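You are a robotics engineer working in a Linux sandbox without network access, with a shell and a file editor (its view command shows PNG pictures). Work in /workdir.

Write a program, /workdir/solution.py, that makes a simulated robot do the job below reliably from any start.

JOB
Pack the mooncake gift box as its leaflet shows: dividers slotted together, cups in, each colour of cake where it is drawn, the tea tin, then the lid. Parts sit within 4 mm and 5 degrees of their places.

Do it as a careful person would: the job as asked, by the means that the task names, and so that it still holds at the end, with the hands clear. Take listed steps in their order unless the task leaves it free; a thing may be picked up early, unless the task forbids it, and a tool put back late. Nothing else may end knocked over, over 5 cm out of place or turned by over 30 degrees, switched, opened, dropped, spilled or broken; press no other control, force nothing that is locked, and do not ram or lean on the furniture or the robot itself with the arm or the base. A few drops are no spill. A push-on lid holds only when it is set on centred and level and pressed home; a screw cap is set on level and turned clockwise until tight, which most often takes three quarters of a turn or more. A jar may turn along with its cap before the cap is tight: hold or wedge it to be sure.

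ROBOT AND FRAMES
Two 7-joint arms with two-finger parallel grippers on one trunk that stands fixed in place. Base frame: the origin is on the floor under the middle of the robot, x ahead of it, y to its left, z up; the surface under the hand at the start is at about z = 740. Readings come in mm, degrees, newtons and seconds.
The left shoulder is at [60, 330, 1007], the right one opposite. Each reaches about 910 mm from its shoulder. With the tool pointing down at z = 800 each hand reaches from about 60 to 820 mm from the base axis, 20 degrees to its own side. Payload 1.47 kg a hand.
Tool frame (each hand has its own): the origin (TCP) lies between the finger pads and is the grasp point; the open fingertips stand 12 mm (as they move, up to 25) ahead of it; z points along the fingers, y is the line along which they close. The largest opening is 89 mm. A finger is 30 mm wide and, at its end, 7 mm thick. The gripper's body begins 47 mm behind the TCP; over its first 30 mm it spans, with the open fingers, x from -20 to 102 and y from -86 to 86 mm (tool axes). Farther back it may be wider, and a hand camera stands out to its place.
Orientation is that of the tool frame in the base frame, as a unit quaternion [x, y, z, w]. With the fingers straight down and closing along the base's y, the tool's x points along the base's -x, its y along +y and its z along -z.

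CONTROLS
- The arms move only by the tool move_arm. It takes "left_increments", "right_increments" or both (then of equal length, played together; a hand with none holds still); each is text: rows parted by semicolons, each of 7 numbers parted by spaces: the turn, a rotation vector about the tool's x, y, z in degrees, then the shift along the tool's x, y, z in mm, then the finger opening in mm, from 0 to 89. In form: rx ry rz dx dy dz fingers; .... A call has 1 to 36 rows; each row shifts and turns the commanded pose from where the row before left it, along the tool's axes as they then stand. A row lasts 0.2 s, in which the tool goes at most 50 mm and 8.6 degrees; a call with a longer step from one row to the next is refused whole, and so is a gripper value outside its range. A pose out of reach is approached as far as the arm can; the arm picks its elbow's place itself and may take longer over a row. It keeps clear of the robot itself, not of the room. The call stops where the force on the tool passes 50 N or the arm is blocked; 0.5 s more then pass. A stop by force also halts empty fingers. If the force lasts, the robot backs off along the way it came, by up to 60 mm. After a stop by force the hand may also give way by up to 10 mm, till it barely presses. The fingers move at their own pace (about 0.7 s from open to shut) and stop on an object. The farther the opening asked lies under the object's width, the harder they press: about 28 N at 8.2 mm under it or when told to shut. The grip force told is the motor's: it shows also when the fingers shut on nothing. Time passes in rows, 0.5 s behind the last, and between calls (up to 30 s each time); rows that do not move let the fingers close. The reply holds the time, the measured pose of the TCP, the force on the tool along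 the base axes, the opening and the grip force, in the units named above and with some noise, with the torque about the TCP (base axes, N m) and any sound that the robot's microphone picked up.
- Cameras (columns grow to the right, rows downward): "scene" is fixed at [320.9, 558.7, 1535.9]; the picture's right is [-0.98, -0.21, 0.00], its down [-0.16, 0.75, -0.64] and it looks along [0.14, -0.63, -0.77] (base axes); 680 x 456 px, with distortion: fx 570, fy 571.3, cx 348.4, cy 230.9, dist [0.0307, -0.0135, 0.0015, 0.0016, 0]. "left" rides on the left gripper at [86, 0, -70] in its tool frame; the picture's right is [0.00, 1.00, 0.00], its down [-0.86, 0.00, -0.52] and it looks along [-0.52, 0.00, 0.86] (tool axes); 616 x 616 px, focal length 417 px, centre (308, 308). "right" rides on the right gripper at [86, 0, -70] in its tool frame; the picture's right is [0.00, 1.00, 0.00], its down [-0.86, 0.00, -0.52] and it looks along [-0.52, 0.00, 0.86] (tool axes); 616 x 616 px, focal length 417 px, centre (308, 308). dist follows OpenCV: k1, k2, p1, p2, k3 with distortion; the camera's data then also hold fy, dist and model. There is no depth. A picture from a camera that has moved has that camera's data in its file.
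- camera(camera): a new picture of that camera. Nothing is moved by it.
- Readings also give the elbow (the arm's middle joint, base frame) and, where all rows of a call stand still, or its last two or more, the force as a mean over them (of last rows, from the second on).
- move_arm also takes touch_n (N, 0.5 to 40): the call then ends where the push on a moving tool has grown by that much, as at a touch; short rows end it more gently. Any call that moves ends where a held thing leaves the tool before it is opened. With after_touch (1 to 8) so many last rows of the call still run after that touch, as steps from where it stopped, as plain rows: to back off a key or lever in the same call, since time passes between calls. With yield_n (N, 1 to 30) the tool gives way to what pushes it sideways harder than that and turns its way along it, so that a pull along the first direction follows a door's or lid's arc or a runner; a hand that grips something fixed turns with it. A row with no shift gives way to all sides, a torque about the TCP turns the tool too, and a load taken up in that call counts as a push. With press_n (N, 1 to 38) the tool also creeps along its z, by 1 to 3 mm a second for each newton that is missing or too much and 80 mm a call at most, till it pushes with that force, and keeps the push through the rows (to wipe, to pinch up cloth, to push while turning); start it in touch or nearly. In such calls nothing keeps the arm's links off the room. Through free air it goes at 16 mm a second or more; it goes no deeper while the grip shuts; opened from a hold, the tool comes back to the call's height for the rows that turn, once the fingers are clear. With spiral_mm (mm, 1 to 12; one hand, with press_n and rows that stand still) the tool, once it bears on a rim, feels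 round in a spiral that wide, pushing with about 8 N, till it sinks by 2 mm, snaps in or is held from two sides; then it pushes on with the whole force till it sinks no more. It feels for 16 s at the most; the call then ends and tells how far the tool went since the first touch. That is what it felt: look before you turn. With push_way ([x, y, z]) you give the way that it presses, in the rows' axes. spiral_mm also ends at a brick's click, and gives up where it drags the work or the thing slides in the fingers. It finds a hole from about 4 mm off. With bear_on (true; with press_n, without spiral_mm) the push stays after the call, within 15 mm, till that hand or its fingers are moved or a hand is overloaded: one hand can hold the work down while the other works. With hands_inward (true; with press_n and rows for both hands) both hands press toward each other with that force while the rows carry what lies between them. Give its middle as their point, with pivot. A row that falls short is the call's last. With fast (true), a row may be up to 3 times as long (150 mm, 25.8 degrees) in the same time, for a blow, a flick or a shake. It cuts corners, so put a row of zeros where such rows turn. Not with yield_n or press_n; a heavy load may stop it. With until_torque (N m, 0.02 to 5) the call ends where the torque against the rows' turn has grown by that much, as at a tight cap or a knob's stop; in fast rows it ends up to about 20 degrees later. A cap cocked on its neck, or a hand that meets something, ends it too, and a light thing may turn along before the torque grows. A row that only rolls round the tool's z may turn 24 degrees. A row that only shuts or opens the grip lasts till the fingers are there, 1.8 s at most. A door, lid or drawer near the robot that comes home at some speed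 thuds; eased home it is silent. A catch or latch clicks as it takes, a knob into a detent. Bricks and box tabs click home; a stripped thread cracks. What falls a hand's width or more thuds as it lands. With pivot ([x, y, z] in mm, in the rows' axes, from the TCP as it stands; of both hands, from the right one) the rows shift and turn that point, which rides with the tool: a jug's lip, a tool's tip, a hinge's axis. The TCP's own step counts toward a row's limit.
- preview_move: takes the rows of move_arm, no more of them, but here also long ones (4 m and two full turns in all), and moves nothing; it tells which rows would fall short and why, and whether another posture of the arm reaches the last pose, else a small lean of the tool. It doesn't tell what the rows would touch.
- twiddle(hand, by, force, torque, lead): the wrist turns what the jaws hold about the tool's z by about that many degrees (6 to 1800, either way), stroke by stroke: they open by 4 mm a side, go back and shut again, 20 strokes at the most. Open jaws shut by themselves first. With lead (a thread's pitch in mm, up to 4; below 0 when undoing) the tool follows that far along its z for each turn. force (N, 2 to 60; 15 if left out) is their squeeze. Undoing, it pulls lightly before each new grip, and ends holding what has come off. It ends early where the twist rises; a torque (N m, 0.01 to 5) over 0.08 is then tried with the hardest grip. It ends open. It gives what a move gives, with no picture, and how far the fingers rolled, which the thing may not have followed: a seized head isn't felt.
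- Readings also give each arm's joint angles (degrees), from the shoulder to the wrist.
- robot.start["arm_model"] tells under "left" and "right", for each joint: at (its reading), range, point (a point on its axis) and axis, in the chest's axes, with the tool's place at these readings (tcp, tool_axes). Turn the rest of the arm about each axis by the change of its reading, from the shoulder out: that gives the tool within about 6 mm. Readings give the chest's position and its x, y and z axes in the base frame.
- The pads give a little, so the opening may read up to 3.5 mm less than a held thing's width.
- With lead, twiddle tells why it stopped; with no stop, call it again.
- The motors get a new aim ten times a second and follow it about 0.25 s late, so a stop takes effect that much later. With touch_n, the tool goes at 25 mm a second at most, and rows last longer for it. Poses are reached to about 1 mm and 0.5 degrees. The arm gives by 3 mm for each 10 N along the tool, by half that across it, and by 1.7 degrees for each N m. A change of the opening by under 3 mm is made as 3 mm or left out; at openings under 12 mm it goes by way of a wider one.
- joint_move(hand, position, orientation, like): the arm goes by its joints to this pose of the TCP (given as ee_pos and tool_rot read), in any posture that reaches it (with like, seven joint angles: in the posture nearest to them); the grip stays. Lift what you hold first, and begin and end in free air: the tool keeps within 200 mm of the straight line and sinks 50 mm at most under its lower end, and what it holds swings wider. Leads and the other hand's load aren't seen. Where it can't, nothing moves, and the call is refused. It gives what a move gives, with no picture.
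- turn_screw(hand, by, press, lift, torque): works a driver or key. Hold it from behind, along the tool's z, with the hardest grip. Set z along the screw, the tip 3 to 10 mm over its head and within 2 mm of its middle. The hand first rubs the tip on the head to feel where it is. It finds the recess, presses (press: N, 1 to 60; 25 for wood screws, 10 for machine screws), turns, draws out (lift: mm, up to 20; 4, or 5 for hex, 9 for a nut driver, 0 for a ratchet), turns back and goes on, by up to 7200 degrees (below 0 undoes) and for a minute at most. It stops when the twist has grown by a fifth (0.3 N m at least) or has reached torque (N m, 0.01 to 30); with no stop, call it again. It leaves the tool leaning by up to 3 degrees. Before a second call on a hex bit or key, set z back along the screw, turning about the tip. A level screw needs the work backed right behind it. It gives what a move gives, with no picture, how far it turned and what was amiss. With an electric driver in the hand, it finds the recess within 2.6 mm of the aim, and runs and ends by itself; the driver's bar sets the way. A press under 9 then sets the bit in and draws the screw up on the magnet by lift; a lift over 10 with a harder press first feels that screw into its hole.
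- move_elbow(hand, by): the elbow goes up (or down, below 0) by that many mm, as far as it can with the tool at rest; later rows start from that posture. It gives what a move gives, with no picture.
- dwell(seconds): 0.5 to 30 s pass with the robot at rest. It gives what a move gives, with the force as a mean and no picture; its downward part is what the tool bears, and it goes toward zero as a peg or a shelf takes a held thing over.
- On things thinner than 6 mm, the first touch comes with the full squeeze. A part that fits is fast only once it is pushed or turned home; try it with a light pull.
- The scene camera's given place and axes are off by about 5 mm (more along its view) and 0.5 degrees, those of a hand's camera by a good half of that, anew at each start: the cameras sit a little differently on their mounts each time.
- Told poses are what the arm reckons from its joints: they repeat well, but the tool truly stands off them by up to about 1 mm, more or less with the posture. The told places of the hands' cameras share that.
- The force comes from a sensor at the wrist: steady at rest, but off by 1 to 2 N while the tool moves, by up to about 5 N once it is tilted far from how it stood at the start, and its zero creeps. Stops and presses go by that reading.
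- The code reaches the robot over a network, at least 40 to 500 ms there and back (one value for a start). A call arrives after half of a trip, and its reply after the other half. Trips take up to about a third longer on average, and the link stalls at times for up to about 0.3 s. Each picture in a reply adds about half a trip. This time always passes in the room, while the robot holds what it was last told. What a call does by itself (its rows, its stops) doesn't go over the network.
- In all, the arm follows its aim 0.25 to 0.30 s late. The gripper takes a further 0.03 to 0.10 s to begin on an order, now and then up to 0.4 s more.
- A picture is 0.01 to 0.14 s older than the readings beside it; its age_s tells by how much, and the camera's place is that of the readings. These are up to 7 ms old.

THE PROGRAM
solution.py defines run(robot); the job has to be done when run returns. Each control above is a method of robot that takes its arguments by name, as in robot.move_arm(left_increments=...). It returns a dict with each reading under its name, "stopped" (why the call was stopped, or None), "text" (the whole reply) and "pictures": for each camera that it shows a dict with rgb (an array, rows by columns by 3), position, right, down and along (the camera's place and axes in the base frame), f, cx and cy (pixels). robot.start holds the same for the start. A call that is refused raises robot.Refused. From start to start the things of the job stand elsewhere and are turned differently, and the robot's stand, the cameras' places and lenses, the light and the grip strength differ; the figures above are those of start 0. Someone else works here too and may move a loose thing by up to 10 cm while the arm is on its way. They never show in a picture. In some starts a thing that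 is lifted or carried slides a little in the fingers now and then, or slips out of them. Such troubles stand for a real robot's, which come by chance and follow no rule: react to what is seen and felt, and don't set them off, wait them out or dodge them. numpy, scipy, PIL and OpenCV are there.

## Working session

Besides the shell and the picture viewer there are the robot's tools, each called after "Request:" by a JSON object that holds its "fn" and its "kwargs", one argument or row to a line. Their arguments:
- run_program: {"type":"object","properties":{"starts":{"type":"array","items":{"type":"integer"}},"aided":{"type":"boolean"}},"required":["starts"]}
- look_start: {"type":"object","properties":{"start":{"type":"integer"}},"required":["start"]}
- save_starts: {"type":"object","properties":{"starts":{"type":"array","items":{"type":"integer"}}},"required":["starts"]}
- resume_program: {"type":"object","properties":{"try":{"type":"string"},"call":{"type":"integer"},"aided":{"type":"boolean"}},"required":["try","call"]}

Start 0 reads:
t: 0.0
left_ee_pos: [389.8, 35.3, 1056.8]
left_tool_rot: [0.0, 1.0, 0.0, 0.0]
left_contact_force: [0.0, 0.0, 0.0]
left_torque: [0.0, 0.0, 0.0]
left_finger_gap: 88.8
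left_grasp_force: 0.1
left_joint angles: [38.2, -7.3, 3.4, 110.1, 0.4, 77.2, -138.6]
left_elbow: [70.1, 318.2, 1304.0]
right_ee_pos: [528.5, -359.9, 1004.1]
right_tool_rot: [0.0, 1.0, 0.001, 0.001]
right_contact_force: [0.0, 0.0, 0.0]
right_torque: [0.0, 0.0, 0.0]
right_finger_gap: 88.8
right_grasp_force: 0.0
right_joint angles: [96.5, -43.9, -77.3, 109.3, -42.8, 84.5, -151.2]
right_elbow: [133.0, -518.0, 1226.2]
chest position: [0.0, 0.2, 1007.0]
chest axes: [[1.0, 0.0, 0.0], [0.0, 1.0, 0.0], [0.0, 0.0, 1.0]]
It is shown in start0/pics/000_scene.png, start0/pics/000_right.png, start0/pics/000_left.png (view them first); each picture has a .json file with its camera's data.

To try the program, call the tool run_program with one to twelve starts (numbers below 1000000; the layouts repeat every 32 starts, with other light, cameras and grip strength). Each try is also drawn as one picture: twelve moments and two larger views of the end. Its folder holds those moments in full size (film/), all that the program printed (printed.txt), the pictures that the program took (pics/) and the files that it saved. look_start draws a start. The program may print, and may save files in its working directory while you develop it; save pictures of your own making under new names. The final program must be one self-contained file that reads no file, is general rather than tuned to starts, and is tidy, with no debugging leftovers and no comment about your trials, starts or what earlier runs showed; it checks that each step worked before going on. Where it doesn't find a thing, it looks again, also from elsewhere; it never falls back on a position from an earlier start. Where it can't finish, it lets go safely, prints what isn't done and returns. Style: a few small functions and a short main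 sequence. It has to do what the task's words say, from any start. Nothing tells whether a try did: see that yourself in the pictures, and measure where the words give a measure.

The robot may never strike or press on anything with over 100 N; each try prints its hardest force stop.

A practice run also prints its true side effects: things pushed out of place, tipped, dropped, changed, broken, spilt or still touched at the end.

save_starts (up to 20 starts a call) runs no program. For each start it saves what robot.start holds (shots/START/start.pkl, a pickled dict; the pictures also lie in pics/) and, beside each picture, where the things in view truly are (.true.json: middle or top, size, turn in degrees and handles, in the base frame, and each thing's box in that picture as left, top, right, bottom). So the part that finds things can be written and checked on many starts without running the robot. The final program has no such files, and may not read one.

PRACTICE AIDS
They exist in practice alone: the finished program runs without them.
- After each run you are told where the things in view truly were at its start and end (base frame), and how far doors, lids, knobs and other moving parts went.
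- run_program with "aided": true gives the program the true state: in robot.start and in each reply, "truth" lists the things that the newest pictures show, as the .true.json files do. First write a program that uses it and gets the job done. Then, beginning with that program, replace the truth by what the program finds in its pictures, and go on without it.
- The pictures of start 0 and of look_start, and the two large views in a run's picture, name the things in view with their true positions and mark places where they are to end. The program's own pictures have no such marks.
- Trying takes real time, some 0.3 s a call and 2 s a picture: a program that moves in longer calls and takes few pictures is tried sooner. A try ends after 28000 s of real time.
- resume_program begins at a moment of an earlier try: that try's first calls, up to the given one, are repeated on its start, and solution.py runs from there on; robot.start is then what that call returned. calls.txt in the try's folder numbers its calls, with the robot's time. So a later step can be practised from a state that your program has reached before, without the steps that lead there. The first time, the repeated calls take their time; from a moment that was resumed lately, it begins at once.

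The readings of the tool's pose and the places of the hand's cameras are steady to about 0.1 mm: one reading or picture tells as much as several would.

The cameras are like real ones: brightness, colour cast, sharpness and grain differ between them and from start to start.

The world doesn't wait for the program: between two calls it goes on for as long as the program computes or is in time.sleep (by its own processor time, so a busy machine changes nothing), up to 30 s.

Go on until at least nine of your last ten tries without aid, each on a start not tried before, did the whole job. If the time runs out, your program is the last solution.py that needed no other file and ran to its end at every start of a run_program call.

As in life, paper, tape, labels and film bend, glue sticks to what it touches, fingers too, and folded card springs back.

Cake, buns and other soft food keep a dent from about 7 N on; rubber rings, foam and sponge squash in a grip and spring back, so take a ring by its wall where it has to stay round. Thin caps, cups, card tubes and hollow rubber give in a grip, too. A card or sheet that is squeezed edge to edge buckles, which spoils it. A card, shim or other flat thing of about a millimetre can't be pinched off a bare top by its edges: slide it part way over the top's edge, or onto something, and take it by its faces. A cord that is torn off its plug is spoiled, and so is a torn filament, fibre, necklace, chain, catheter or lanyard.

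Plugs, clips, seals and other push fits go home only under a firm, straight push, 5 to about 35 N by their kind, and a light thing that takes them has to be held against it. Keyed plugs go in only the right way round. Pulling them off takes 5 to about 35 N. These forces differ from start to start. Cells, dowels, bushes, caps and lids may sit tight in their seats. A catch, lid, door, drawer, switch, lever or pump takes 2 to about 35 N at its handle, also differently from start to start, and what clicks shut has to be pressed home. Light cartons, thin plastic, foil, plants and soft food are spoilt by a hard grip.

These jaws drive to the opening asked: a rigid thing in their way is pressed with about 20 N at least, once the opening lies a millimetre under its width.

```bash
cd /workdir; ls -laR . | head -50; cat start0/pics/*.json; nproc; free -g; python3 -c "import cv2, scipy, numpy; print(cv2.__version__, scipy.__version__, numpy.__version__)"
```

```text
.:
total 16
drwxr-xr-x  4 agent agent 4096 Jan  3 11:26 .
drwxr-xr-x 22 root  root  4096 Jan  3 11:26 ..
drwxr-xr-x  2 agent agent 4096 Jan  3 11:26 pics
drwxr-xr-x  3 agent agent 4096 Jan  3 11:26 start0

./pics:
total 8
drwxr-xr-x 2 agent agent 4096 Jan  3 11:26 .
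drwxr-xr-x 4 agent agent 4096 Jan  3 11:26 ..

./start0:
total 12
drwxr-xr-x 3 agent agent 4096 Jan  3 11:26 .
drwxr-xr-x 4 agent agent 4096 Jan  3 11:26 ..
drwxr-xr-x 2 agent agent 4096 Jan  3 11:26 pics

./start0/pics:
total 1276
drwxr-xr-x 2 agent agent   4096 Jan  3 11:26 .
drwxr-xr-x 3 agent agent   4096 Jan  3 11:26 ..
-rw-r--r-- 1 agent agent    193 Jan  1  1970 000_left.json
-rw-r--r-- 1 agent agent 454596 Jan  1  1970 000_left.png
-rw-r--r-- 1 agent agent    194 Jan  1  1970 000_right.json
-rw-r--r-- 1 agent agent 408450 Jan  1  1970 000_right.png
-rw-r--r-- 1 agent agent    275 Jan  1  1970 000_scene.json
-rw-r--r-- 1 agent agent 417998 Jan  1  1970 000_scene.png
{"position": [304.4, 35.8, 1127.2], "right": [0.0005, 1.0, -0.0014], "down": [0.8554, 0.0003, 0.5179], "along": [0.5179, -0.0014, -0.8554], "f": 417.0, "cx": 308.0, "cy": 308.0, "age_s": 0.084}{"position": [442.7, -359.1, 1074.8], "right": [0.0003, 1.0, 0.0003], "down": [0.8544, -0.0004, 0.5196], "along": [0.5196, 0.0001, -0.8544], "f": 417.0, "cx": 308.0, "cy": 308.0, "age_s": 0.099}{"position": [320.9, 558.7, 1535.9], "right": [-0.9768, -0.2142, 0.0], "down": [-0.1643, 0.7491, -0.6418], "along": [0.1375, -0.6269, -0.7669], "f": 570.0, "cx": 348.4, "cy": 230.9, "fy": 571.3, "dist": [0.0307, -0.0135, 0.0015, 0.0016, 0], "model": "radial", "age_s": 0.089}2
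               total        used        free      shared  buff/cache   available
Mem:               3           0           3           0           0           3
Swap:              0           0           0
4.12.0 1.16.1 2.3.5
```

View /workdir/start0/pics/000_scene.png

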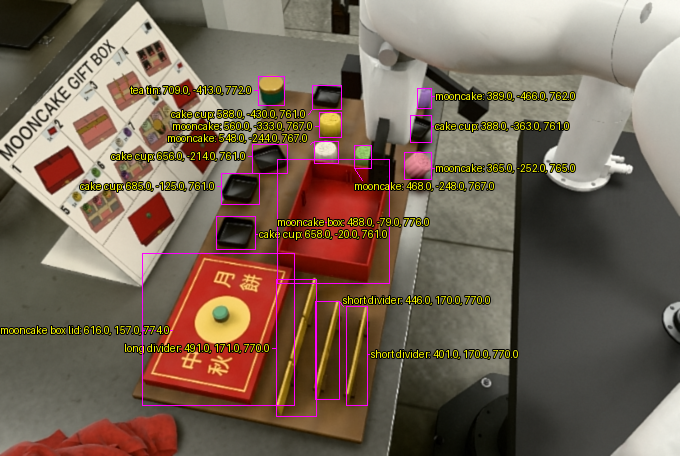

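View /workdir/start0/pics/000_left.png

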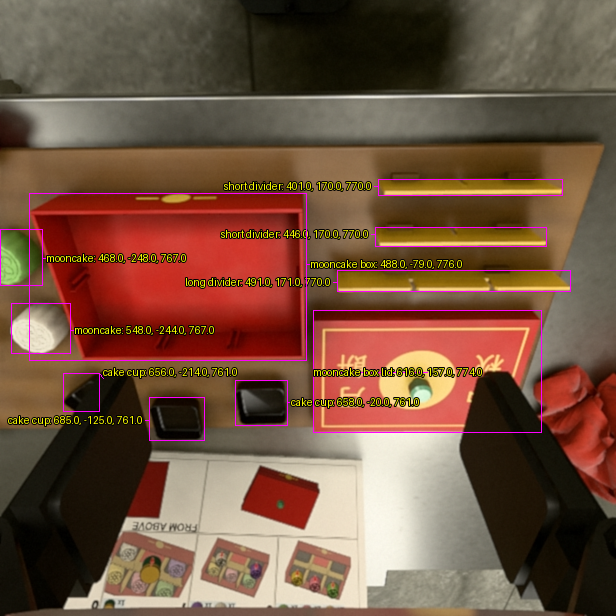

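View /workdir/start0/pics/000_right.png

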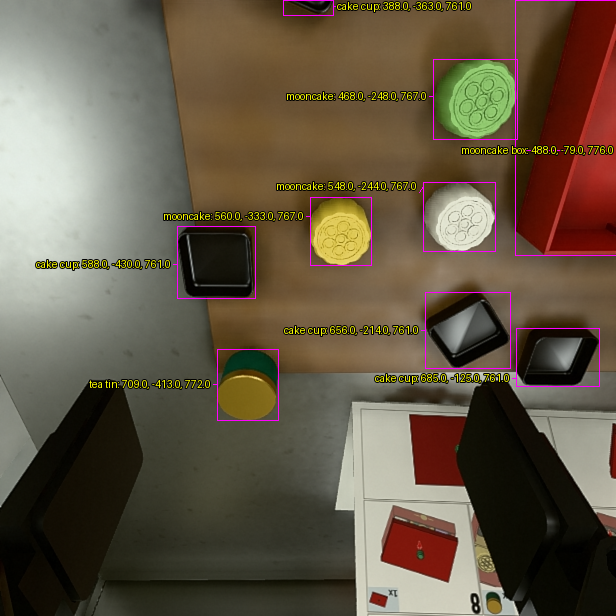

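Request:
{"fn": "save_starts", "kwargs": {
  "starts": [0,1,2,3,4,5,6,7,8,9,10,11,12,13,14,15,16,17,18,19]
}}

```text
shots/0: start.pkl, pics/000_scene.true.json, pics/000_right.true.json, pics/000_left.true.json
shots/1: start.pkl, pics/000_scene.true.json, pics/000_right.true.json, pics/000_left.true.json
shots/2: start.pkl, pics/000_scene.true.json, pics/000_right.true.json, pics/000_left.true.json
shots/3: start.pkl, pics/000_scene.true.json, pics/000_right.true.json, pics/000_left.true.json
shots/4: start.pkl, pics/000_scene.true.json, pics/000_right.true.json, pics/000_left.true.json
shots/5: start.pkl, pics/000_scene.true.json, pics/000_right.true.json, pics/000_left.true.json
shots/6: start.pkl, pics/000_scene.true.json, pics/000_right.true.json, pics/000_left.true.json
shots/7: start.pkl, pics/000_scene.true.json, pics/000_right.true.json, pics/000_left.true.json
shots/8: start.pkl, pics/000_scene.true.json, pics/000_right.true.json, pics/000_left.true.json
shots/9: start.pkl, pics/000_scene.true.json, pics/000_right.true.json, pics/000_left.true.json
shots/10: start.pkl, pics/000_scene.true.json, pics/000_right.true.json, pics/000_left.true.json
shots/11: start.pkl, pics/000_scene.true.json, pics/000_right.true.json, pics/000_left.true.json
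shots/12: start.pkl, pics/000_scene.true.json, pics/000_right.true.json, pics/000_left.true.json
shots/13: start.pkl, pics/000_scene.true.json, pics/000_right.true.json, pics/000_left.true.json
shots/14: start.pkl, pics/000_scene.true.json, pics/000_right.true.json, pics/000_left.true.json
shots/15: start.pkl, pics/000_scene.true.json, pics/000_right.true.json, pics/000_left.true.json
shots/16: start.pkl, pics/000_scene.true.json, pics/000_right.true.json, pics/000_left.true.json
shots/17: start.pkl, pics/000_scene.true.json, pics/000_right.true.json, pics/000_left.true.json
shots/18: start.pkl, pics/000_scene.true.json, pics/000_right.true.json, pics/000_left.true.json
shots/19: start.pkl, pics/000_scene.true.json, pics/000_right.true.json, pics/000_left.true.json
```

Request:
{"fn": "look_start", "kwargs": {
  "start": 1
}}

```text
t: 0.0
left_ee_pos: [354.8, 166.1, 1104.6]
left_tool_rot: [0.001, 1.0, 0.0, 0.001]
left_contact_force: [0.0, 0.0, 0.0]
left_torque: [0.0, 0.0, 0.0]
left_finger_gap: 88.8
left_grasp_force: 0.1
left_joint angles: [65.3, -31.0, -25.9, 119.5, -13.1, 88.8, -137.1]
left_elbow: [35.0, 439.9, 1283.0]
right_ee_pos: [437.0, -153.4, 1024.2]
right_tool_rot: [0.0, 1.0, -0.001, 0.001]
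right_contact_force: [0.0, 0.0, 0.0]
right_torque: [0.0, 0.0, 0.0]
right_finger_gap: 88.8
right_grasp_force: 0.1
right_joint angles: [66.1, -15.3, -36.7, 120.0, -9.6, 72.5, -146.7]
right_elbow: [73.9, -375.9, 1301.2]
chest position: [0.1, -0.0, 1007.0]
chest axes: [[1.0, -0.0004, 0.0], [0.0004, 1.0, 0.0], [0.0, 0.0, 1.0]]
pictures: runs/002_start1/pics/000_scene.png, runs/002_start1/pics/000_right.png, runs/002_start1/pics/000_left.png
```

```bash
cd /workdir; ls -R shots/0; cat shots/0/pics/000_scene.true.json; echo; python3 -c "
import pickle
s=pickle.load(open('shots/0/start.pkl','rb'))
for k,v in s.items():
    if k=='pictures':
        for c,p in v.items(): print(c,{a:(b.shape if hasattr(b,'shape') else b) for a,b in p.items()})
    else: print(k,repr(v))
"
```

```text
shots/0:
pics
start.pkl

shots/0/pics:
000_left.json
000_left.png
000_left.true.json
000_right.json
000_right.png
000_right.true.json
000_scene.json
000_scene.png
000_scene.true.json
{"time_s": 0.0, "things": [{"name": "long divider", "centre": [491.0, 171.0, 770.0], "size": [214.0, 3.0, 36.0], "yaw": -90.0, "tilt": 0, "foot_top_z": [752.0, 788.0], "box": [276, 279, 316, 416]}, {"name": "short divider", "centre": [401.0, 170.0, 770.0], "size": [144.0, 3.0, 36.0], "yaw": -90.0, "tilt": 0, "foot_top_z": [752.0, 788.0], "box": [346, 306, 367, 405]}, {"name": "short divider", "centre": [446.0, 170.0, 770.0], "size": [144.0, 3.0, 36.0], "yaw": -90.0, "tilt": 0, "foot_top_z": [752.0, 788.0], "box": [315, 301, 339, 399]}, {"name": "cake cup", "centre": [658.0, -20.0, 761.0], "size": [57.0, 57.0, 18.0], "yaw": -88.0, "tilt": 0, "foot_top_z": [752.0, 770.0], "box": [216, 216, 255, 249]}, {"name": "mooncake", "centre": [468.0, -248.0, 767.0], "size": [46.0, 46.0, 31.0], "yaw": 80.0, "tilt": 0, "foot_top_z": [752.0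, 783.0], "box": [354, 145, 371, 168]}, {"name": "cake cup", "centre": [685.0, -125.0, 761.0], "size": [57.0, 57.0, 18.0], "yaw": 90.0, "tilt": 0, "foot_top_z": [752.0, 770.0], "box": [221, 173, 259, 204]}, {"name": "mooncake", "centre": [365.0, -252.0, 765.0], "size": [46.0, 46.0, 31.0], "yaw": -161.0, "tilt": 34, "foot_top_z": [736.0, 793.0], "box": [404, 152, 431, 179]}, {"name": "cake cup", "centre": [656.0, -214.0, 761.0], "size": [57.0, 57.0, 18.0], "yaw": 37.0, "tilt": 0, "foot_top_z": [752.0, 770.0], "box": [252, 144, 287, 173]}, {"name": "mooncake", "centre": [560.0, -333.0, 767.0], "size": [46.0, 46.0, 31.0], "yaw": -158.0, "tilt": 0, "foot_top_z": [752.0, 783.0], "box": [319, 112, 341, 137]}, {"name": "cake cup", "centre": [388.0, -363.0, 761.0], "size": [57.0, 57.0, 18.0], "yaw": 70.0, "tilt": 0, "foot_top_z": [752.0, 770.0], "box": [410, 115, 431, 142]}, {"name": "mooncake", "centre": [389.0, -466.0, 762.0], "size": [46.0, 46.0, 31.0], "yaw": 56.0, "tilt": 21, "foot_top_z": [736.0, 788.0], "box": [417, 88, 431, 108]}, {"name": "cake cup", "centre": [588.0, -430.0, 761.0], "size": [57.0, 57.0, 18.0], "yaw": 180.0, "tilt": 0, "foot_top_z": [752.0, 770.0], "box": [312, 85, 341, 109]}, {"name": "mooncake", "centre": [548.0, -244.0, 767.0], "size": [46.0, 46.0, 31.0], "yaw": -33.0, "tilt": 0, "foot_top_z": [752.0, 783.0], "box": [314, 141, 338, 163]}, {"name": "tea tin", "centre": [709.0, -413.0, 772.0], "size": [54.0, 54.0, 41.0], "yaw": 94.0, "tilt": 0, "foot_top_z": [752.0, 793.0], "box": [258, 76, 284, 105]}, {"name": "mooncake box lid", "centre": [616.0, 157.0, 774.0], "size": [231.0, 161.0, 44.0], "yaw": -90.0, "tilt": 0, "foot_top_z": [752.0, 796.0], "box": [142, 253, 294, 405]}, {"name": "mooncake box", "centre": [488.0, -79.0, 776.0], "size": [222.0, 152.0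, 48.0], "yaw": -90.0, "tilt": 0, "foot_top_z": [752.0, 800.0], "box": [277, 159, 389, 283]}]}
stopped None
text 't: 0.0\nleft_ee_pos: [389.8, 35.3, 1056.8]\nleft_tool_rot: [0.0, 1.0, 0.0, 0.0]\nleft_contact_force: [0.0, 0.0, 0.0]\nleft_torque: [0.0, 0.0, 0.0]\nleft_finger_gap: 88.8\nleft_grasp_force: 0.1\nleft_joint angles: [38.2, -7.3, 3.4, 110.1, 0.4, 77.2, -138.6]\nleft_elbow: [70.1, 318.2, 1304.0]\nright_ee_pos: [528.5, -359.9, 1004.1]\nright_tool_rot: [0.0, 1.0, 0.001, 0.001]\nright_contact_force: [0.0, 0.0, 0.0]\nright_torque: [0.0, 0.0, 0.0]\nright_finger_gap: 88.8\nright_grasp_force: 0.0\nright_joint angles: [96.5, -43.9, -77.3, 109.3, -42.8, 84.5, -151.2]\nright_elbow: [133.0, -518.0, 1226.2]\nchest position: [0.0, 0.2, 1007.0]\nchest axes: [[1.0, 0.0, 0.0], [0.0, 1.0, 0.0], [0.0, 0.0, 1.0]]'
t 0.0
left_ee_pos [389.8, 35.3, 1056.8]
left_tool_rot [0.0, 1.0, 0.0, 0.0]
left_contact_force [0.0, 0.0, 0.0]
left_torque [0.0, 0.0, 0.0]
left_finger_gap 88.8
left_grasp_force 0.1
left_joint angles [38.2, -7.3, 3.4, 110.1, 0.4, 77.2, -138.6]
left_elbow [70.1, 318.2, 1304.0]
right_ee_pos [528.5, -359.9, 1004.1]
right_tool_rot [0.0, 1.0, 0.001, 0.001]
right_contact_force [0.0, 0.0, 0.0]
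right_torque [0.0, 0.0, 0.0]
right_finger_gap 88.8
right_grasp_force 0.0
right_joint angles [96.5, -43.9, -77.3, 109.3, -42.8, 84.5, -151.2]
right_elbow [133.0, -518.0, 1226.2]
chest position [0.0, 0.2, 1007.0]
chest axes [[1.0, 0.0, 0.0], [0.0, 1.0, 0.0], [0.0, 0.0, 1.0]]
scene {'position': (3,), 'right': (3,), 'down': (3,), 'along': (3,), 'f': 570.0, 'cx': 348.4, 'cy': 230.9, 'fy': 571.3, 'dist': (5,), 'model': 'radial', 'age_s': 0.089, 'rgb': (456, 680, 3)}
right {'position': (3,), 'right': (3,), 'down': (3,), 'along': (3,), 'f': 417.0, 'cx': 308.0, 'cy': 308.0, 'age_s': 0.099, 'rgb': (616, 616, 3)}
left {'position': (3,), 'right': (3,), 'down': (3,), 'along': (3,), 'f': 417.0, 'cx': 308.0, 'cy': 308.0, 'age_s': 0.084, 'rgb': (616, 616, 3)}
arm_model {'left': {'at': [38.15, -7.27, 3.38, 110.09, 0.44, 77.17, -138.62], 'range': [[-175.0, 175.0], [-116.0, 118.0], [-175.0, 175.0], [-3.0, 181.0], [-175.0, 175.0], [-95.0, 178.0], [-175.0, 175.0]], 'point': [[60.0, 330.0, 0.0], [60.0, 330.0, 0.0], [30.8, 352.9, 290.6], [69.8, 318.3, 297.3], [332.8, 85.6, 296.7], [332.8, 85.6, 296.7], [389.8, 35.4, 199.7]], 'axis': [[0.0, 0.0, -1.0], [0.6177, 0.7864, 0.0], [0.0995, -0.0782, -0.992], [0.6627, 0.7489, 0.0075], [-0.7313, 0.6449, 0.2222], [0.6614, 0.75, 0.0], [0.0, 0.0, 1.0]], 'slides': [False, False, False, False, False, False, False], 'tcp': [389.8, 35.4, 49.9], 'tool_axes': [[-1.0, 0.0005, 0.0], [0.0005, 1.0, 0.0], [0.0, 0.0, -1.0]]}, 'right': {'at': [96.48, -43.9, -77.27, 109.27, -42.77, 84.49, -151.15], 'range': [[-175.0, 175.0], [-116.0, 118.0], [-175.0, 175.0], [-3.0, 181.0], [-175.0, 175.0], [-95.0, 178.0], [-175.0, 175.0]], 'point': [[60.0, -330.0, 0.0], [60.0, -330.0, 0.0], [82.9, -531.9, 211.1], [132.9, -517.8, 219.2], [461.6, -396.8, 243.7], [461.6, -396.8, 243.7], [528.4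, -360.0, 146.9]], 'axis': [[0.0, 0.0, 1.0], [-0.9936, -0.1129, 0.0], [0.0783, -0.6889, 0.7206], [-0.2983, 0.6735, 0.6763], [0.8721, 0.4803, -0.0936], [-0.4824, 0.876, 0.0004], [0.0019, 0.0015, -1.0]], 'slides': [False, False, False, False, False, False, False], 'tcp': [528.7, -359.8, -2.9], 'tool_axes': [[-1.0, 0.0002, -0.0019], [0.0002, 1.0, 0.0015], [0.0019, 0.0015, -1.0]]}}
```

View /workdir/runs/002_start1/pics/000_scene.png

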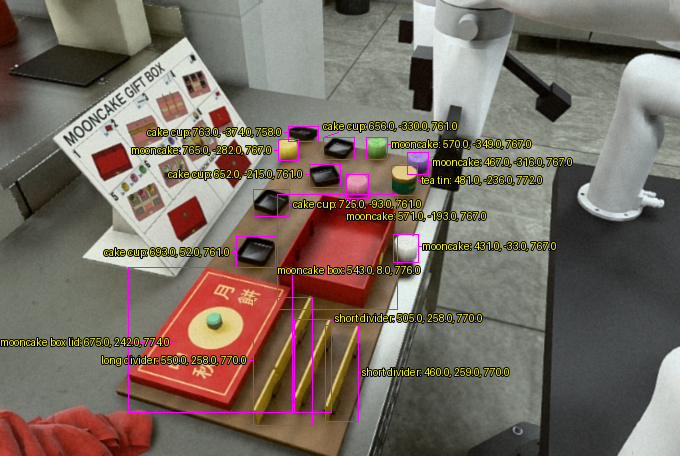

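Request:
{"fn": "save_starts", "kwargs": {
  "starts": [20,21,22,23,24,25,26,27,28,29,30,31]
}}

```text
shots/20: start.pkl, pics/000_scene.true.json, pics/000_right.true.json, pics/000_left.true.json
shots/21: start.pkl, pics/000_scene.true.json, pics/000_right.true.json, pics/000_left.true.json
shots/22: start.pkl, pics/000_scene.true.json, pics/000_right.true.json, pics/000_left.true.json
shots/23: start.pkl, pics/000_scene.true.json, pics/000_right.true.json, pics/000_left.true.json
shots/24: start.pkl, pics/000_scene.true.json, pics/000_right.true.json, pics/000_left.true.json
shots/25: start.pkl, pics/000_scene.true.json, pics/000_right.true.json, pics/000_left.true.json
shots/26: start.pkl, pics/000_scene.true.json, pics/000_right.true.json, pics/000_left.true.json
shots/27: start.pkl, pics/000_scene.true.json, pics/000_right.true.json, pics/000_left.true.json
shots/28: start.pkl, pics/000_scene.true.json, pics/000_right.true.json, pics/000_left.true.json
shots/29: start.pkl, pics/000_scene.true.json, pics/000_right.true.json, pics/000_left.true.json
shots/30: start.pkl, pics/000_scene.true.json, pics/000_right.true.json, pics/000_left.true.json
shots/31: start.pkl, pics/000_scene.true.json, pics/000_right.true.json, pics/000_left.true.json
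```

```bash
cd /workdir; cat > /workdir/tab.py <<'E'
import json,pickle,sys
def things(s):
    out=[]
    for c in ('scene','left','right'):
        for t in json.load(open(f'shots/{s}/pics/000_{c}.true.json'))['things']:
            if not any(o['name']==t['name'] and o['centre']==t['centre'] for o in out): out.append(t)
    return out
if __name__=='__main__':
  for s in range(int(sys.argv[1]),int(sys.argv[2])):
    st=pickle.load(open(f'shots/{s}/start.pkl','rb'))
    print('==',s,st['left_ee_pos'],st['right_ee_pos'],st['pictures']['scene']['position'])
    for t in sorted(things(s),key=lambda t:t['name']):
        print('  ',t['name'],t['centre'],t['size'],t['yaw'],t['tilt'] or '',t['foot_top_z'], {k:v for k,v in t.items() if k not in ('name','centre','size','yaw','tilt','foot_top_z','box')} or '')
E
python3 tab.py 0 8
```

```text
== 0 [389.8, 35.3, 1056.8] [528.5, -359.9, 1004.1] [ 320.9  558.7 1535.9]
   cake cup [658.0, -20.0, 761.0] [57.0, 57.0, 18.0] -88.0  [752.0, 770.0] 
   cake cup [685.0, -125.0, 761.0] [57.0, 57.0, 18.0] 90.0  [752.0, 770.0] 
   cake cup [656.0, -214.0, 761.0] [57.0, 57.0, 18.0] 37.0  [752.0, 770.0] 
   cake cup [388.0, -363.0, 761.0] [57.0, 57.0, 18.0] 70.0  [752.0, 770.0] 
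   cake cup [588.0, -430.0, 761.0] [57.0, 57.0, 18.0] 180.0  [752.0, 770.0] 
   long divider [491.0, 171.0, 770.0] [214.0, 3.0, 36.0] -90.0  [752.0, 788.0] 
   mooncake [468.0, -248.0, 767.0] [46.0, 46.0, 31.0] 80.0  [752.0, 783.0] 
   mooncake [365.0, -252.0, 765.0] [46.0, 46.0, 31.0] -161.0 34 [736.0, 793.0] 
   mooncake [560.0, -333.0, 767.0] [46.0, 46.0, 31.0] -158.0  [752.0, 783.0] 
   mooncake [389.0, -466.0, 762.0] [46.0, 46.0, 31.0] 56.0 21 [736.0, 788.0] 
   mooncake [548.0, -244.0, 767.0] [46.0, 46.0, 31.0] -33.0  [752.0, 783.0] 
   mooncake box [488.0, -79.0, 776.0] [222.0, 152.0, 48.0] -90.0  [752.0, 800.0] 
   mooncake box lid [616.0, 157.0, 774.0] [231.0, 161.0, 44.0] -90.0  [752.0, 796.0] 
   short divider [401.0, 170.0, 770.0] [144.0, 3.0, 36.0] -90.0  [752.0, 788.0] 
   short divider [446.0, 170.0, 770.0] [144.0, 3.0, 36.0] -90.0  [752.0, 788.0] 
   tea tin [709.0, -413.0, 772.0] [54.0, 54.0, 41.0] 94.0  [752.0, 793.0] 
== 1 [354.8, 166.1, 1104.6] [437.0, -153.4, 1024.2] [ 319.6  719.2 1446.2]
   cake cup [693.0, 52.0, 761.0] [57.0, 57.0, 18.0] -90.0  [752.0, 770.0] 
   cake cup [725.0, -93.0, 761.0] [57.0, 57.0, 18.0] 170.0  [752.0, 770.0] 
   cake cup [763.0, -374.0, 758.0] [57.0, 57.0, 18.0] 80.0 17 [740.0, 776.0] 
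   cake cup [652.0, -215.0, 761.0] [57.0, 57.0, 18.0] 127.0  [752.0, 770.0] 
   cake cup [656.0, -330.0, 761.0] [57.0, 57.0, 18.0] -99.0  [752.0, 770.0] 
   long divider [550.0, 258.0, 770.0] [214.0, 3.0, 36.0] -90.0  [752.0, 788.0] 
   mooncake [570.0, -349.0, 767.0] [46.0, 46.0, 31.0] 83.0  [752.0, 783.0] 
   mooncake [571.0, -193.0, 767.0] [46.0, 46.0, 31.0] 162.0  [752.0, 783.0] 
   mooncake [765.0, -282.0, 767.0] [46.0, 46.0, 31.0] 82.0  [752.0, 783.0] 
   mooncake [467.0, -316.0, 767.0] [46.0, 46.0, 31.0] -34.0  [752.0, 783.0] 
   mooncake [431.0, -33.0, 767.0] [46.0, 46.0, 31.0] -178.0  [752.0, 783.0] 
   mooncake box [543.0, 8.0, 776.0] [222.0, 152.0, 48.0] -90.0  [752.0, 800.0] 
   mooncake box lid [675.0, 242.0, 774.0] [231.0, 161.0, 44.0] -90.0  [752.0, 796.0] 
   short divider [460.0, 259.0, 770.0] [144.0, 3.0, 36.0] -90.0  [752.0, 788.0] 
   short divider [505.0, 258.0, 770.0] [144.0, 3.0, 36.0] -90.0  [752.0, 788.0] 
   tea tin [481.0, -236.0, 772.0] [54.0, 54.0, 41.0] -90.0  [752.0, 793.0] 
== 2 [390.1, 31.2, 1098.2] [385.5, -349.7, 1060.8] [ 135.7  884.9 1534.8]
   cake cup [722.0, -55.0, 761.0] [57.0, 57.0, 18.0] 18.0  [752.0, 770.0] 
   cake cup [666.0, -153.0, 761.0] [57.0, 57.0, 18.0] -78.0  [752.0, 770.0] 
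   cake cup [688.0, -235.0, 761.0] [57.0, 57.0, 18.0] -90.0  [752.0, 770.0] 
   cake cup [682.0, -344.0, 761.0] [57.0, 57.0, 18.0] -117.0  [752.0, 770.0] 
   cake cup [658.0, -447.0, 761.0] [57.0, 57.0, 18.0] 140.0  [752.0, 770.0] 
   long divider [542.0, 150.0, 770.0] [214.0, 3.0, 36.0] -90.0  [752.0, 788.0] 
   mooncake [572.0, -433.0, 767.0] [46.0, 46.0, 31.0] 77.0  [752.0, 783.0] 
   mooncake [574.0, -250.0, 767.0] [46.0, 46.0, 31.0] 95.0  [752.0, 783.0] 
   mooncake [562.0, -361.0, 767.0] [46.0, 46.0, 31.0] 62.0  [752.0, 783.0] 
   mooncake [409.0, -450.0, 763.0] [46.0, 46.0, 31.0] -148.0 24 [736.0, 790.0] 
   mooncake [762.0, -355.0, 767.0] [46.0, 46.0, 31.0] -92.0  [752.0, 783.0] 
   mooncake box [538.0, -100.0, 776.0] [222.0, 152.0, 48.0] -90.0  [752.0, 800.0] 
   mooncake box lid [667.0, 135.0, 774.0] [231.0, 161.0, 44.0] -90.0  [752.0, 796.0] 
   short divider [452.0, 150.0, 770.0] [144.0, 3.0, 36.0] -90.0  [752.0, 788.0] 
   short divider [497.0, 150.0, 770.0] [144.0, 3.0, 36.0] -90.0  [752.0, 788.0] 
   tea tin [478.0, -345.0, 772.0] [54.0, 54.0, 41.0] -90.0  [752.0, 793.0] 
== 3 [461.9, 30.4, 1018.4] [386.3, -367.2, 1105.2] [ 112.2 -846.  1383.3]
   cake cup [652.0, -95.0, 761.0] [57.0, 57.0, 18.0] 167.0  [752.0, 770.0] 
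   cake cup [649.0, -169.0, 761.0] [57.0, 57.0, 18.0] -92.0  [752.0, 770.0] 
   cake cup [651.0, -251.0, 761.0] [57.0, 57.0, 18.0] 147.0  [752.0, 770.0] 
   cake cup [725.0, -397.0, 758.0] [57.0, 57.0, 18.0] 15.0 16 [740.0, 777.0] 
   cake cup [638.0, -439.0, 761.0] [57.0, 57.0, 18.0] -92.0  [752.0, 770.0] 
   long divider [516.0, 132.0, 770.0] [214.0, 3.0, 36.0] -92.0  [752.0, 788.0] 
   mooncake [524.0, -498.0, 765.0] [46.0, 46.0, 31.0] -169.0 33 [736.0, 793.0] 
   mooncake [362.0, -400.0, 764.0] [46.0, 46.0, 31.0] 151.0 26 [736.0, 791.0] 
   mooncake [559.0, -373.0, 767.0] [46.0, 46.0, 31.0] -142.0  [752.0, 783.0] 
   mooncake [444.0, -497.0, 764.0] [46.0, 46.0, 31.0] 173.0 26 [739.0, 788.0] 
   mooncake [519.0, -284.0, 767.0] [46.0, 46.0, 31.0] -12.0  [752.0, 783.0] 
   mooncake box [501.0, -118.0, 776.0] [222.0, 152.0, 48.0] -92.0  [752.0, 800.0] 
   mooncake box lid [639.0, 133.0, 774.0] [231.0, 161.0, 44.0] -92.0  [752.0, 796.0] 
   short divider [426.0, 136.0, 770.0] [144.0, 3.0, 36.0] -92.0  [752.0, 788.0] 
   short divider [471.0, 134.0, 770.0] [144.0, 3.0, 36.0] -92.0  [752.0, 788.0] 
   tea tin [464.0, -381.0, 772.0] [54.0, 54.0, 41.0] 124.0  [752.0, 793.0] 
== 4 [447.4, 119.2, 1053.6] [401.1, -231.4, 1102.9] [ 349.1 -561.1 1671.4]
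   cake cup [716.0, 64.0, 761.0] [57.0, 57.0, 18.0] 110.0  [752.0, 770.0] 
   cake cup [766.0, -24.0, 761.0] [57.0, 57.0, 18.0] 97.0  [752.0, 770.0] 
   cake cup [762.0, -104.0, 761.0] [57.0, 57.0, 18.0] -65.0  [752.0, 770.0] 
   cake cup [756.0, -207.0, 761.0] [57.0, 57.0, 18.0] -86.0  [752.0, 770.0] 
   cake cup [836.0, -296.0, 761.0] [57.0, 57.0, 18.0] 133.0  [752.0, 770.0] 
   long divider [582.0, 258.0, 770.0] [214.0, 3.0, 36.0] -86.0  [752.0, 788.0] 
   mooncake [580.0, -353.0, 767.0] [46.0, 46.0, 31.0] 108.0  [752.0, 783.0] 
   mooncake [465.0, -37.0, 762.0] [46.0, 46.0, 31.0] -10.0 22 [738.0, 787.0] 
   mooncake [556.0, -183.0, 767.0] [46.0, 46.0, 31.0] 169.0  [752.0, 783.0] 
   mooncake [759.0, -331.0, 767.0] [46.0, 46.0, 31.0] -92.0  [752.0, 783.0] 
   mooncake [679.0, -323.0, 767.0] [46.0, 46.0, 31.0] 143.0  [752.0, 783.0] 
   mooncake box [592.0, 8.0, 776.0] [222.0, 152.0, 48.0] -86.0  [752.0, 800.0] 
   mooncake box lid [708.0, 251.0, 774.0] [231.0, 161.0, 44.0] -86.0  [752.0, 796.0] 
   short divider [492.0, 252.0, 770.0] [144.0, 3.0, 36.0] -86.0  [752.0, 788.0] 
   short divider [537.0, 255.0, 770.0] [144.0, 3.0, 36.0] -86.0  [752.0, 788.0] 
   tea tin [479.0, -326.0, 767.0] [54.0, 54.0, 41.0] 180.0 18 [739.0, 796.0] 
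== 5 [379.3, 97.2, 1071.4] [417.8, -198.9, 1035.9] [ 115.2 1009.5 1612. ]
   cake cup [695.0, 77.0, 761.0] [57.0, 57.0, 18.0] -85.0  [752.0, 770.0] 
   cake cup [685.0, -8.0, 761.0] [57.0, 57.0, 18.0] 105.0  [752.0, 770.0] 
   cake cup [728.0, -104.0, 761.0] [57.0, 57.0, 18.0] 40.0  [752.0, 770.0] 
   cake cup [711.0, -256.0, 761.0] [57.0, 57.0, 18.0] -172.0  [752.0, 770.0] 
   cake cup [803.0, -311.0, 761.0] [57.0, 57.0, 18.0] -138.0 18 [740.0, 781.0] 
   long divider [534.0, 270.0, 770.0] [214.0, 3.0, 36.0] -85.0  [752.0, 788.0] 
   mooncake [645.0, -342.0, 767.0] [46.0, 46.0, 31.0] -110.0  [752.0, 783.0] 
   mooncake [486.0, -154.0, 767.0] [46.0, 46.0, 31.0] -72.0  [752.0, 783.0] 
   mooncake [625.0, -216.0, 767.0] [46.0, 46.0, 31.0] 33.0  [752.0, 783.0] 
   mooncake [519.0, -364.0, 764.0] [46.0, 46.0, 31.0] -57.0 28 [736.0, 792.0] 
   mooncake [617.0, -135.0, 767.0] [46.0, 46.0, 31.0] -115.0  [752.0, 783.0] 
   mooncake box [549.0, 20.0, 776.0] [222.0, 152.0, 48.0] -85.0  [752.0, 800.0] 
   mooncake box lid [660.0, 264.0, 774.0] [231.0, 161.0, 44.0] -85.0  [752.0, 796.0] 
   short divider [444.0, 262.0, 770.0] [144.0, 3.0, 36.0] -85.0  [752.0, 788.0] 
   short divider [489.0, 266.0, 770.0] [144.0, 3.0, 36.0] -85.0  [752.0, 788.0] 
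   tea tin [508.0, -229.0, 772.0] [54.0, 54.0, 41.0] -85.0  [752.0, 793.0] 
== 6 [374.2, 115.1, 1090.7] [460.9, -272.6, 1004.6] [ 202.7  727.5 1420.4]
   cake cup [654.0, 27.0, 761.0] [57.0, 57.0, 18.0] -96.0  [752.0, 770.0] 
   cake cup [686.0, -72.0, 761.0] [57.0, 57.0, 18.0] 174.0  [752.0, 770.0] 
   cake cup [637.0, -152.0, 761.0] [57.0, 57.0, 18.0] -96.0  [752.0, 770.0] 
   cake cup [696.0, -379.0, 759.0] [57.0, 57.0, 18.0] -85.0 18 [740.0, 778.0] 
   cake cup [687.0, -282.0, 761.0] [57.0, 57.0, 18.0] -87.0  [752.0, 770.0] 
   long divider [530.0, 246.0, 770.0] [214.0, 3.0, 36.0] -96.0  [752.0, 788.0] 
   mooncake [504.0, -390.0, 763.0] [46.0, 46.0, 31.0] -123.0 22 [737.0, 789.0] 
   mooncake [382.0, -151.0, 767.0] [46.0, 46.0, 31.0] 18.0  [752.0, 783.0] 
   mooncake [528.0, -247.0, 767.0] [46.0, 46.0, 31.0] 19.0  [752.0, 783.0] 
   mooncake [339.0, -325.0, 763.0] [46.0, 46.0, 31.0] 13.0 24 [737.0, 789.0] 
   mooncake [373.0, -26.0, 764.0] [46.0, 46.0, 31.0] 74.0 31 [737.0, 792.0] 
   mooncake box [501.0, -3.0, 776.0] [222.0, 152.0, 48.0] -96.0  [752.0, 800.0] 
   mooncake box lid [653.0, 218.0, 774.0] [231.0, 161.0, 44.0] -96.0  [752.0, 796.0] 
   short divider [441.0, 254.0, 770.0] [144.0, 3.0, 36.0] -96.0  [752.0, 788.0] 
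   short divider [486.0, 250.0, 770.0] [144.0, 3.0, 36.0] -96.0  [752.0, 788.0] 
   tea tin [417.0, -241.0, 772.0] [54.0, 54.0, 41.0] -96.0  [752.0, 793.0] 
== 7 [375.4, 111.3, 1089.0] [410.1, -214.8, 1085.4] [ 387.1 -562.8 1707.4]
   cake cup [667.0, 61.0, 761.0] [57.0, 57.0, 18.0] -85.0  [752.0, 770.0] 
   cake cup [675.0, -29.0, 761.0] [57.0, 57.0, 18.0] -85.0  [752.0, 770.0] 
   cake cup [682.0, -118.0, 761.0] [57.0, 57.0, 18.0] -85.0  [752.0, 770.0] 
   cake cup [666.0, -200.0, 761.0] [57.0, 57.0, 18.0] 125.0  [752.0, 770.0] 
   cake cup [745.0, -332.0, 761.0] [57.0, 57.0, 18.0] -132.0  [752.0, 770.0] 
   long divider [506.0, 254.0, 770.0] [214.0, 3.0, 36.0] -85.0  [752.0, 788.0] 
   mooncake [614.0, -319.0, 767.0] [46.0, 46.0, 31.0] 180.0  [752.0, 783.0] 
   mooncake [411.0, -178.0, 764.0] [46.0, 46.0, 31.0] 8.0 30 [739.0, 790.0] 
   mooncake [777.0, -242.0, 764.0] [46.0, 46.0, 31.0] -15.0 30 [736.0, 792.0] 
   mooncake [481.0, -370.0, 767.0] [46.0, 46.0, 31.0] 157.0  [752.0, 783.0] 
   mooncake [563.0, -213.0, 767.0] [46.0, 46.0, 31.0] -41.0  [752.0, 783.0] 
   mooncake box [522.0, 4.0, 776.0] [222.0, 152.0, 48.0] -85.0  [752.0, 800.0] 
   mooncake box lid [632.0, 249.0, 774.0] [231.0, 161.0, 44.0] -85.0  [752.0, 796.0] 
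   short divider [417.0, 246.0, 770.0] [144.0, 3.0, 36.0] -85.0  [752.0, 788.0] 
   short divider [461.0, 250.0, 770.0] [144.0, 3.0, 36.0] -85.0  [752.0, 788.0] 
   tea tin [481.0, -245.0, 772.0] [54.0, 54.0, 41.0] -85.0  [752.0, 793.0] 
```

```bash
cd /workdir; cat > /workdir/tab2.py <<'E'
from tab import *
import numpy as np
for s in range(32):
    T=things(s); st=pickle.load(open(f'shots/{s}/start.pkl','rb'))
    b=[t for t in T if t['name']=='mooncake box'][0]
    a=np.radians(b['yaw']+90); R=np.array([[np.cos(a),np.sin(a)],[-np.sin(a),np.cos(a)]])
    print(s,'box',b['centre'][:2],b['yaw'],'n',len(T),'cam',st['pictures']['scene']['position'].round())
    for n in ('cake cup','mooncake','tea tin'):
        print('     ',n[-3:],' '.join('(%d,%d%s)'%(*(R@(np.array(t['centre'][:2])-b['centre'][:2])), ' t%d z%d'%(t['tilt'],t['centre'][2]) if t['tilt'] or t['foot_top_z'][0]!=752 else '') for t in T if t['name']==n))
    #print('     ',' '.join('(%d,%d,%d)'%(*(R@(np.array(t['centre'][:2])-b['centre'][:2])),t['yaw']-b['yaw']) for t in T if 'div' in t['name'] or 'lid' in t['name']))
E
python3 tab2.py
```

```text
0 box [488.0, -79.0] -90.0 n 16 cam [ 321.  559. 1536.]
      cup (170,59) (197,-46) (168,-135) (-100,-284) (100,-351)
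      ake (-20,-169) (-123,-173 t34 z765) (72,-254) (-99,-387 t21 z762) (60,-165)
      tin (221,-334)
1 box [543.0, 8.0] -90.0 n 16 cam [ 320.  719. 1446.]
      cup (150,44) (182,-101) (220,-382 t17 z758) (109,-223) (113,-338)
      ake (27,-357) (28,-201) (222,-290) (-76,-324) (-112,-41)
      tin (-62,-244)
2 box [538.0, -100.0] -90.0 n 16 cam [ 136.  885. 1535.]
      cup (184,45) (128,-53) (150,-135) (144,-244) (120,-347)
      ake (34,-333) (36,-150) (24,-261) (-129,-350 t24 z763) (224,-255)
      tin (-60,-245)
3 box [501.0, -118.0] -92.0 n 16 cam [ 112. -846. 1383.]
      cup (150,28) (149,-45) (154,-127) (233,-271 t16 z758) (148,-316)
      ake (36,-378 t33 z765) (-129,-286 t26 z764) (66,-252) (-43,-380 t26 z764) (23,-165)
      tin (-27,-264)
4 box [592.0, 8.0] -86.0 n 16 cam [ 349. -561. 1671.]
      cup (127,47) (171,-44) (161,-123) (148,-225) (222,-320)
      ake (-37,-359) (-129,-36 t22 z762) (-49,-188) (142,-349) (63,-336)
      tin (-136,-325 t18 z767)
5 box [549.0, 20.0] -85.0 n 16 cam [ 115. 1010. 1612.]
      cup (150,44) (133,-39) (167,-139) (137,-289) (224,-351 t18 z761)
      ake (64,-368) (-77,-167) (55,-241) (-63,-379 t28 z764) (54,-160)
      tin (-62,-244)
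6 box [501.0, -3.0] -96.0 n 16 cam [ 203.  728. 1420.]
      cup (149,45) (191,-49) (150,-133) (233,-353 t18 z759) (214,-258)
      ake (43,-384 t22 z763) (-102,-159) (52,-239) (-127,-337 t24 z763) (-124,-36 t31 z764)
      tin (-58,-245)
7 box [522.0, 4.0] -85.0 n 16 cam [ 387. -563. 1707.]
      cup (149,44) (149,-46) (148,-135) (125,-215) (192,-354)
      ake (63,-329) (-126,-171 t30 z764) (232,-267 t30 z764) (-73,-369) (21,-219)
      tin (-62,-244)
8 box [555.0, -29.0] -88.0 n 16 cam [ 247. -698. 1581.]
      cup (149,45) (171,-34) (181,-137) (25,-166) (194,-372 t18 z761)
      ake (26,-325) (-130,-114 t22 z763) (35,-259) (-77,-352) (193,-290)
      tin (-58,-246)
9 box [478.0, 74.0] -87.0 n 16 cam [ -77. -954. 2103.]
      cup (150,45) (149,-44) (185,-176) (232,-260 t17 z759) (99,-353)
      ake (25,-324) (-59,-165) (93,-243) (-60,-325) (57,-174)
      tin (-59,-245)
10 box [507.0, 61.0] -87.0 n 16 cam [ 356. -793. 1423.]
      cup (169,49) (150,-43) (151,-133) (152,-223) (236,-369 t20 z759)
      ake (-39,-350) (-124,-127 t27 z764) (27,-244) (-128,-322 t22 z762) (97,-319)
      tin (28,-163)
11 box [589.0, -158.0] -95.0 n 16 cam [ 298. -193. 1827.]
      cup (176,53) (149,-46) (150,-378 t20 z759) (158,-152) (201,-301)
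      ake (56,-340) (-128,-167 t26 z763) (-68,-367) (-130,-83 t23 z763) (56,-165)
      tin (-97,-285)
12 box [542.0, -56.0] -87.0 n 16 cam [ 314. -824. 1389.]
      cup (142,66) (149,-44) (150,-135) (117,-216) (219,-316)
      ake (55,-354) (-42,-158) (24,-244) (-106,-356) (24,-164)
      tin (-60,-244)
13 box [547.0, -7.0] -86.0 n 16 cam [ 490.  687. 1498.]
      cup (126,48) (180,-56) (149,-135) (149,-225) (204,-356)
      ake (56,-334) (-60,-164) (74,-222) (-22,-384 t23 z763) (53,-152)
      tin (-61,-244)
14 box [536.0, 2.0] -96.0 n 16 cam [ 295. -669. 1516.]
      cup (151,44) (176,-44) (149,-136) (228,-326 t18 z760) (174,-229)
      ake (70,-355) (-11,-382 t25 z763) (75,-273) (-79,-367) (24,-164)
      tin (-61,-243)
15 box [472.0, 17.0] -92.0 n 16 cam [ 166.  136. 2146.]
      cup (149,45) (149,-44) (149,-134) (149,-224) (183,-311)
      ake (-1,-369) (-131,-172 t22 z762) (37,-275) (-91,-384 t23 z763) (-40,-226)
      tin (-126,-267 t25 z769)
16 box [470.0, 19.0] -97.0 n 16 cam [  55.  902. 2302.]
      cup (176,44) (150,-42) (162,-135) (106,-222) (206,-328)
      ake (73,-346) (-124,41 t32 z765) (27,-244) (-63,-384 t22 z763) (26,-164)
      tin (-58,-244)
17 box [491.0, 17.0] -87.0 n 16 cam [  256. -1006.  1680.]
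      cup (159,66) (145,-30) (131,-126) (136,-218) (184,-356)
      ake (60,-323) (-60,-164) (43,-247) (-107,-327) (24,-164)
      tin (-60,-244)
18 box [456.0, -50.0] -90.0 n 16 cam [ 178. -820. 1447.]
      cup (168,42) (150,-45) (15,-342) (130,-132) (137,-286)
      ake (219,-352) (-107,-157) (25,-245) (-72,-380 t29 z764) (50,-162)
      tin (-129,-272 t22 z768)
19 box [532.0, 116.0] -85.0 n 16 cam [ 314. -694. 1669.]
      cup (150,44) (150,-45) (223,-346) (170,-211) (150,-315)
      ake (24,-325) (-19,-163) (56,-249) (-54,-354) (127,-128)
      tin (-19,-245)
20 box [488.0, 18.0] -86.0 n 16 cam [  96. -721. 1378.]
      cup (156,9) (-123,122 t20 z759) (133,-131) (151,-224) (194,-309)
      ake (-97,-369) (-129,-62 t22 z762) (-58,-169) (91,-346) (20,-262)
      tin (-58,-245)
21 box [448.0, -84.0] -94.0 n 16 cam [  -53. -1021.  2278.]
      cup (173,49) (169,-43) (185,-131) (135,-288) (222,-336)
      ake (44,-331) (-105,-159) (-83,-336) (33,-155) (-127,-67 t27 z763)
      tin (-23,-250)
22 box [453.0, 63.0] -91.0 n 16 cam [  113. -1041.  2173.]
      cup (167,54) (169,-33) (182,-160) (234,-361 t16 z758) (146,-247)
      ake (62,-327) (-33,-341) (24,-245) (153,-332) (24,-165)
      tin (-60,-245)
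23 box [570.0, -92.0] -93.0 n 16 cam [  190. -1199.  1577.]
      cup (156,69) (161,-56) (150,-136) (154,-263) (187,-380 t16 z759)
      ake (69,-380 t29 z764) (-124,-80 t29 z764) (-6,-251) (-67,-346) (-126,-177 t26 z764)
      tin (-79,-252)
24 box [583.0, -38.0] -91.0 n 16 cam [ 397. -816. 1469.]
      cup (-123,110 t18 z759) (185,-53) (151,-134) (121,-229) (192,-350)
      ake (117,-341) (-99,-162) (26,-245) (-46,-358) (25,-165)
      tin (-58,-246)
25 box [454.0, -36.0] -90.0 n 16 cam [ 110.  618. 1415.]
      cup (190,38) (150,-44) (151,-134) (174,-218) (152,-347)
      ake (14,-333) (-59,-166) (83,-347) (-65,-364) (-130,-64 t22 z763)
      tin (-58,-246)
26 box [488.0, -100.0] -95.0 n 16 cam [ 236.  852. 1722.]
      cup (150,71) (150,-44) (157,-225) (214,-361) (108,-347)
      ake (-8,-352) (-67,-164) (26,-245) (-96,-386 t22 z762) (66,-165)
      tin (-57,-245)
27 box [571.0, -13.0] -95.0 n 16 cam [ 202.  837. 1871.]
      cup (181,62) (150,-45) (150,-135) (170,-249) (218,-338)
      ake (-32,-179) (-130,-140 t22 z762) (122,-333) (84,-244) (56,-160)
      tin (-59,-245)
28 box [577.0, -91.0] -96.0 n 16 cam [ 436.  548. 1532.]
      cup (150,44) (181,-46) (149,-135) (176,-249) (175,-357)
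      ake (10,-352) (69,-251) (79,-319) (-49,-156) (65,-164)
      tin (-124,-239 t29 z770)
29 box [502.0, 63.0] -92.0 n 16 cam [ -46. -782. 1414.]
      cup (150,44) (149,-45) (71,-164) (229,-264 t16 z760) (165,-365)
      ake (36,-327) (-86,-163) (138,-252) (-58,-357) (-12,-174)
      tin (-56,-271)
30 box [567.0, -99.0] -91.0 n 16 cam [ -114. -1155.  2049.]
      cup (184,50) (158,-35) (149,-135) (149,-225) (198,-308)
      ake (49,-337) (-87,-151) (59,-264) (-87,-365) (51,-167)
      tin (-59,-245)
31 box [486.0, 62.0] -84.0 n 16 cam [  41. -833. 2272.]
      cup (149,44) (128,-39) (148,-135) (200,-263) (-90,-164)
      ake (232,-348 t32 z764) (7,-349) (115,-341) (-85,-351) (67,-162)
      tin (-60,-243)
```

```bash
cd /workdir; python3 -c "
import cv2,numpy as np
for k in range(2):
    ims=[cv2.resize(cv2.imread(f'shots/{s}/pics/000_scene.png'),(510,342),interpolation=cv2.INTER_AREA) for s in range(16*k,16*k+16)]
    cv2.imwrite(f'pics/scenes{k}.png',np.vstack([np.hstack(ims[i*4:i*4+4]) for i in range(4)]))
"
```

```text
(no output)
```

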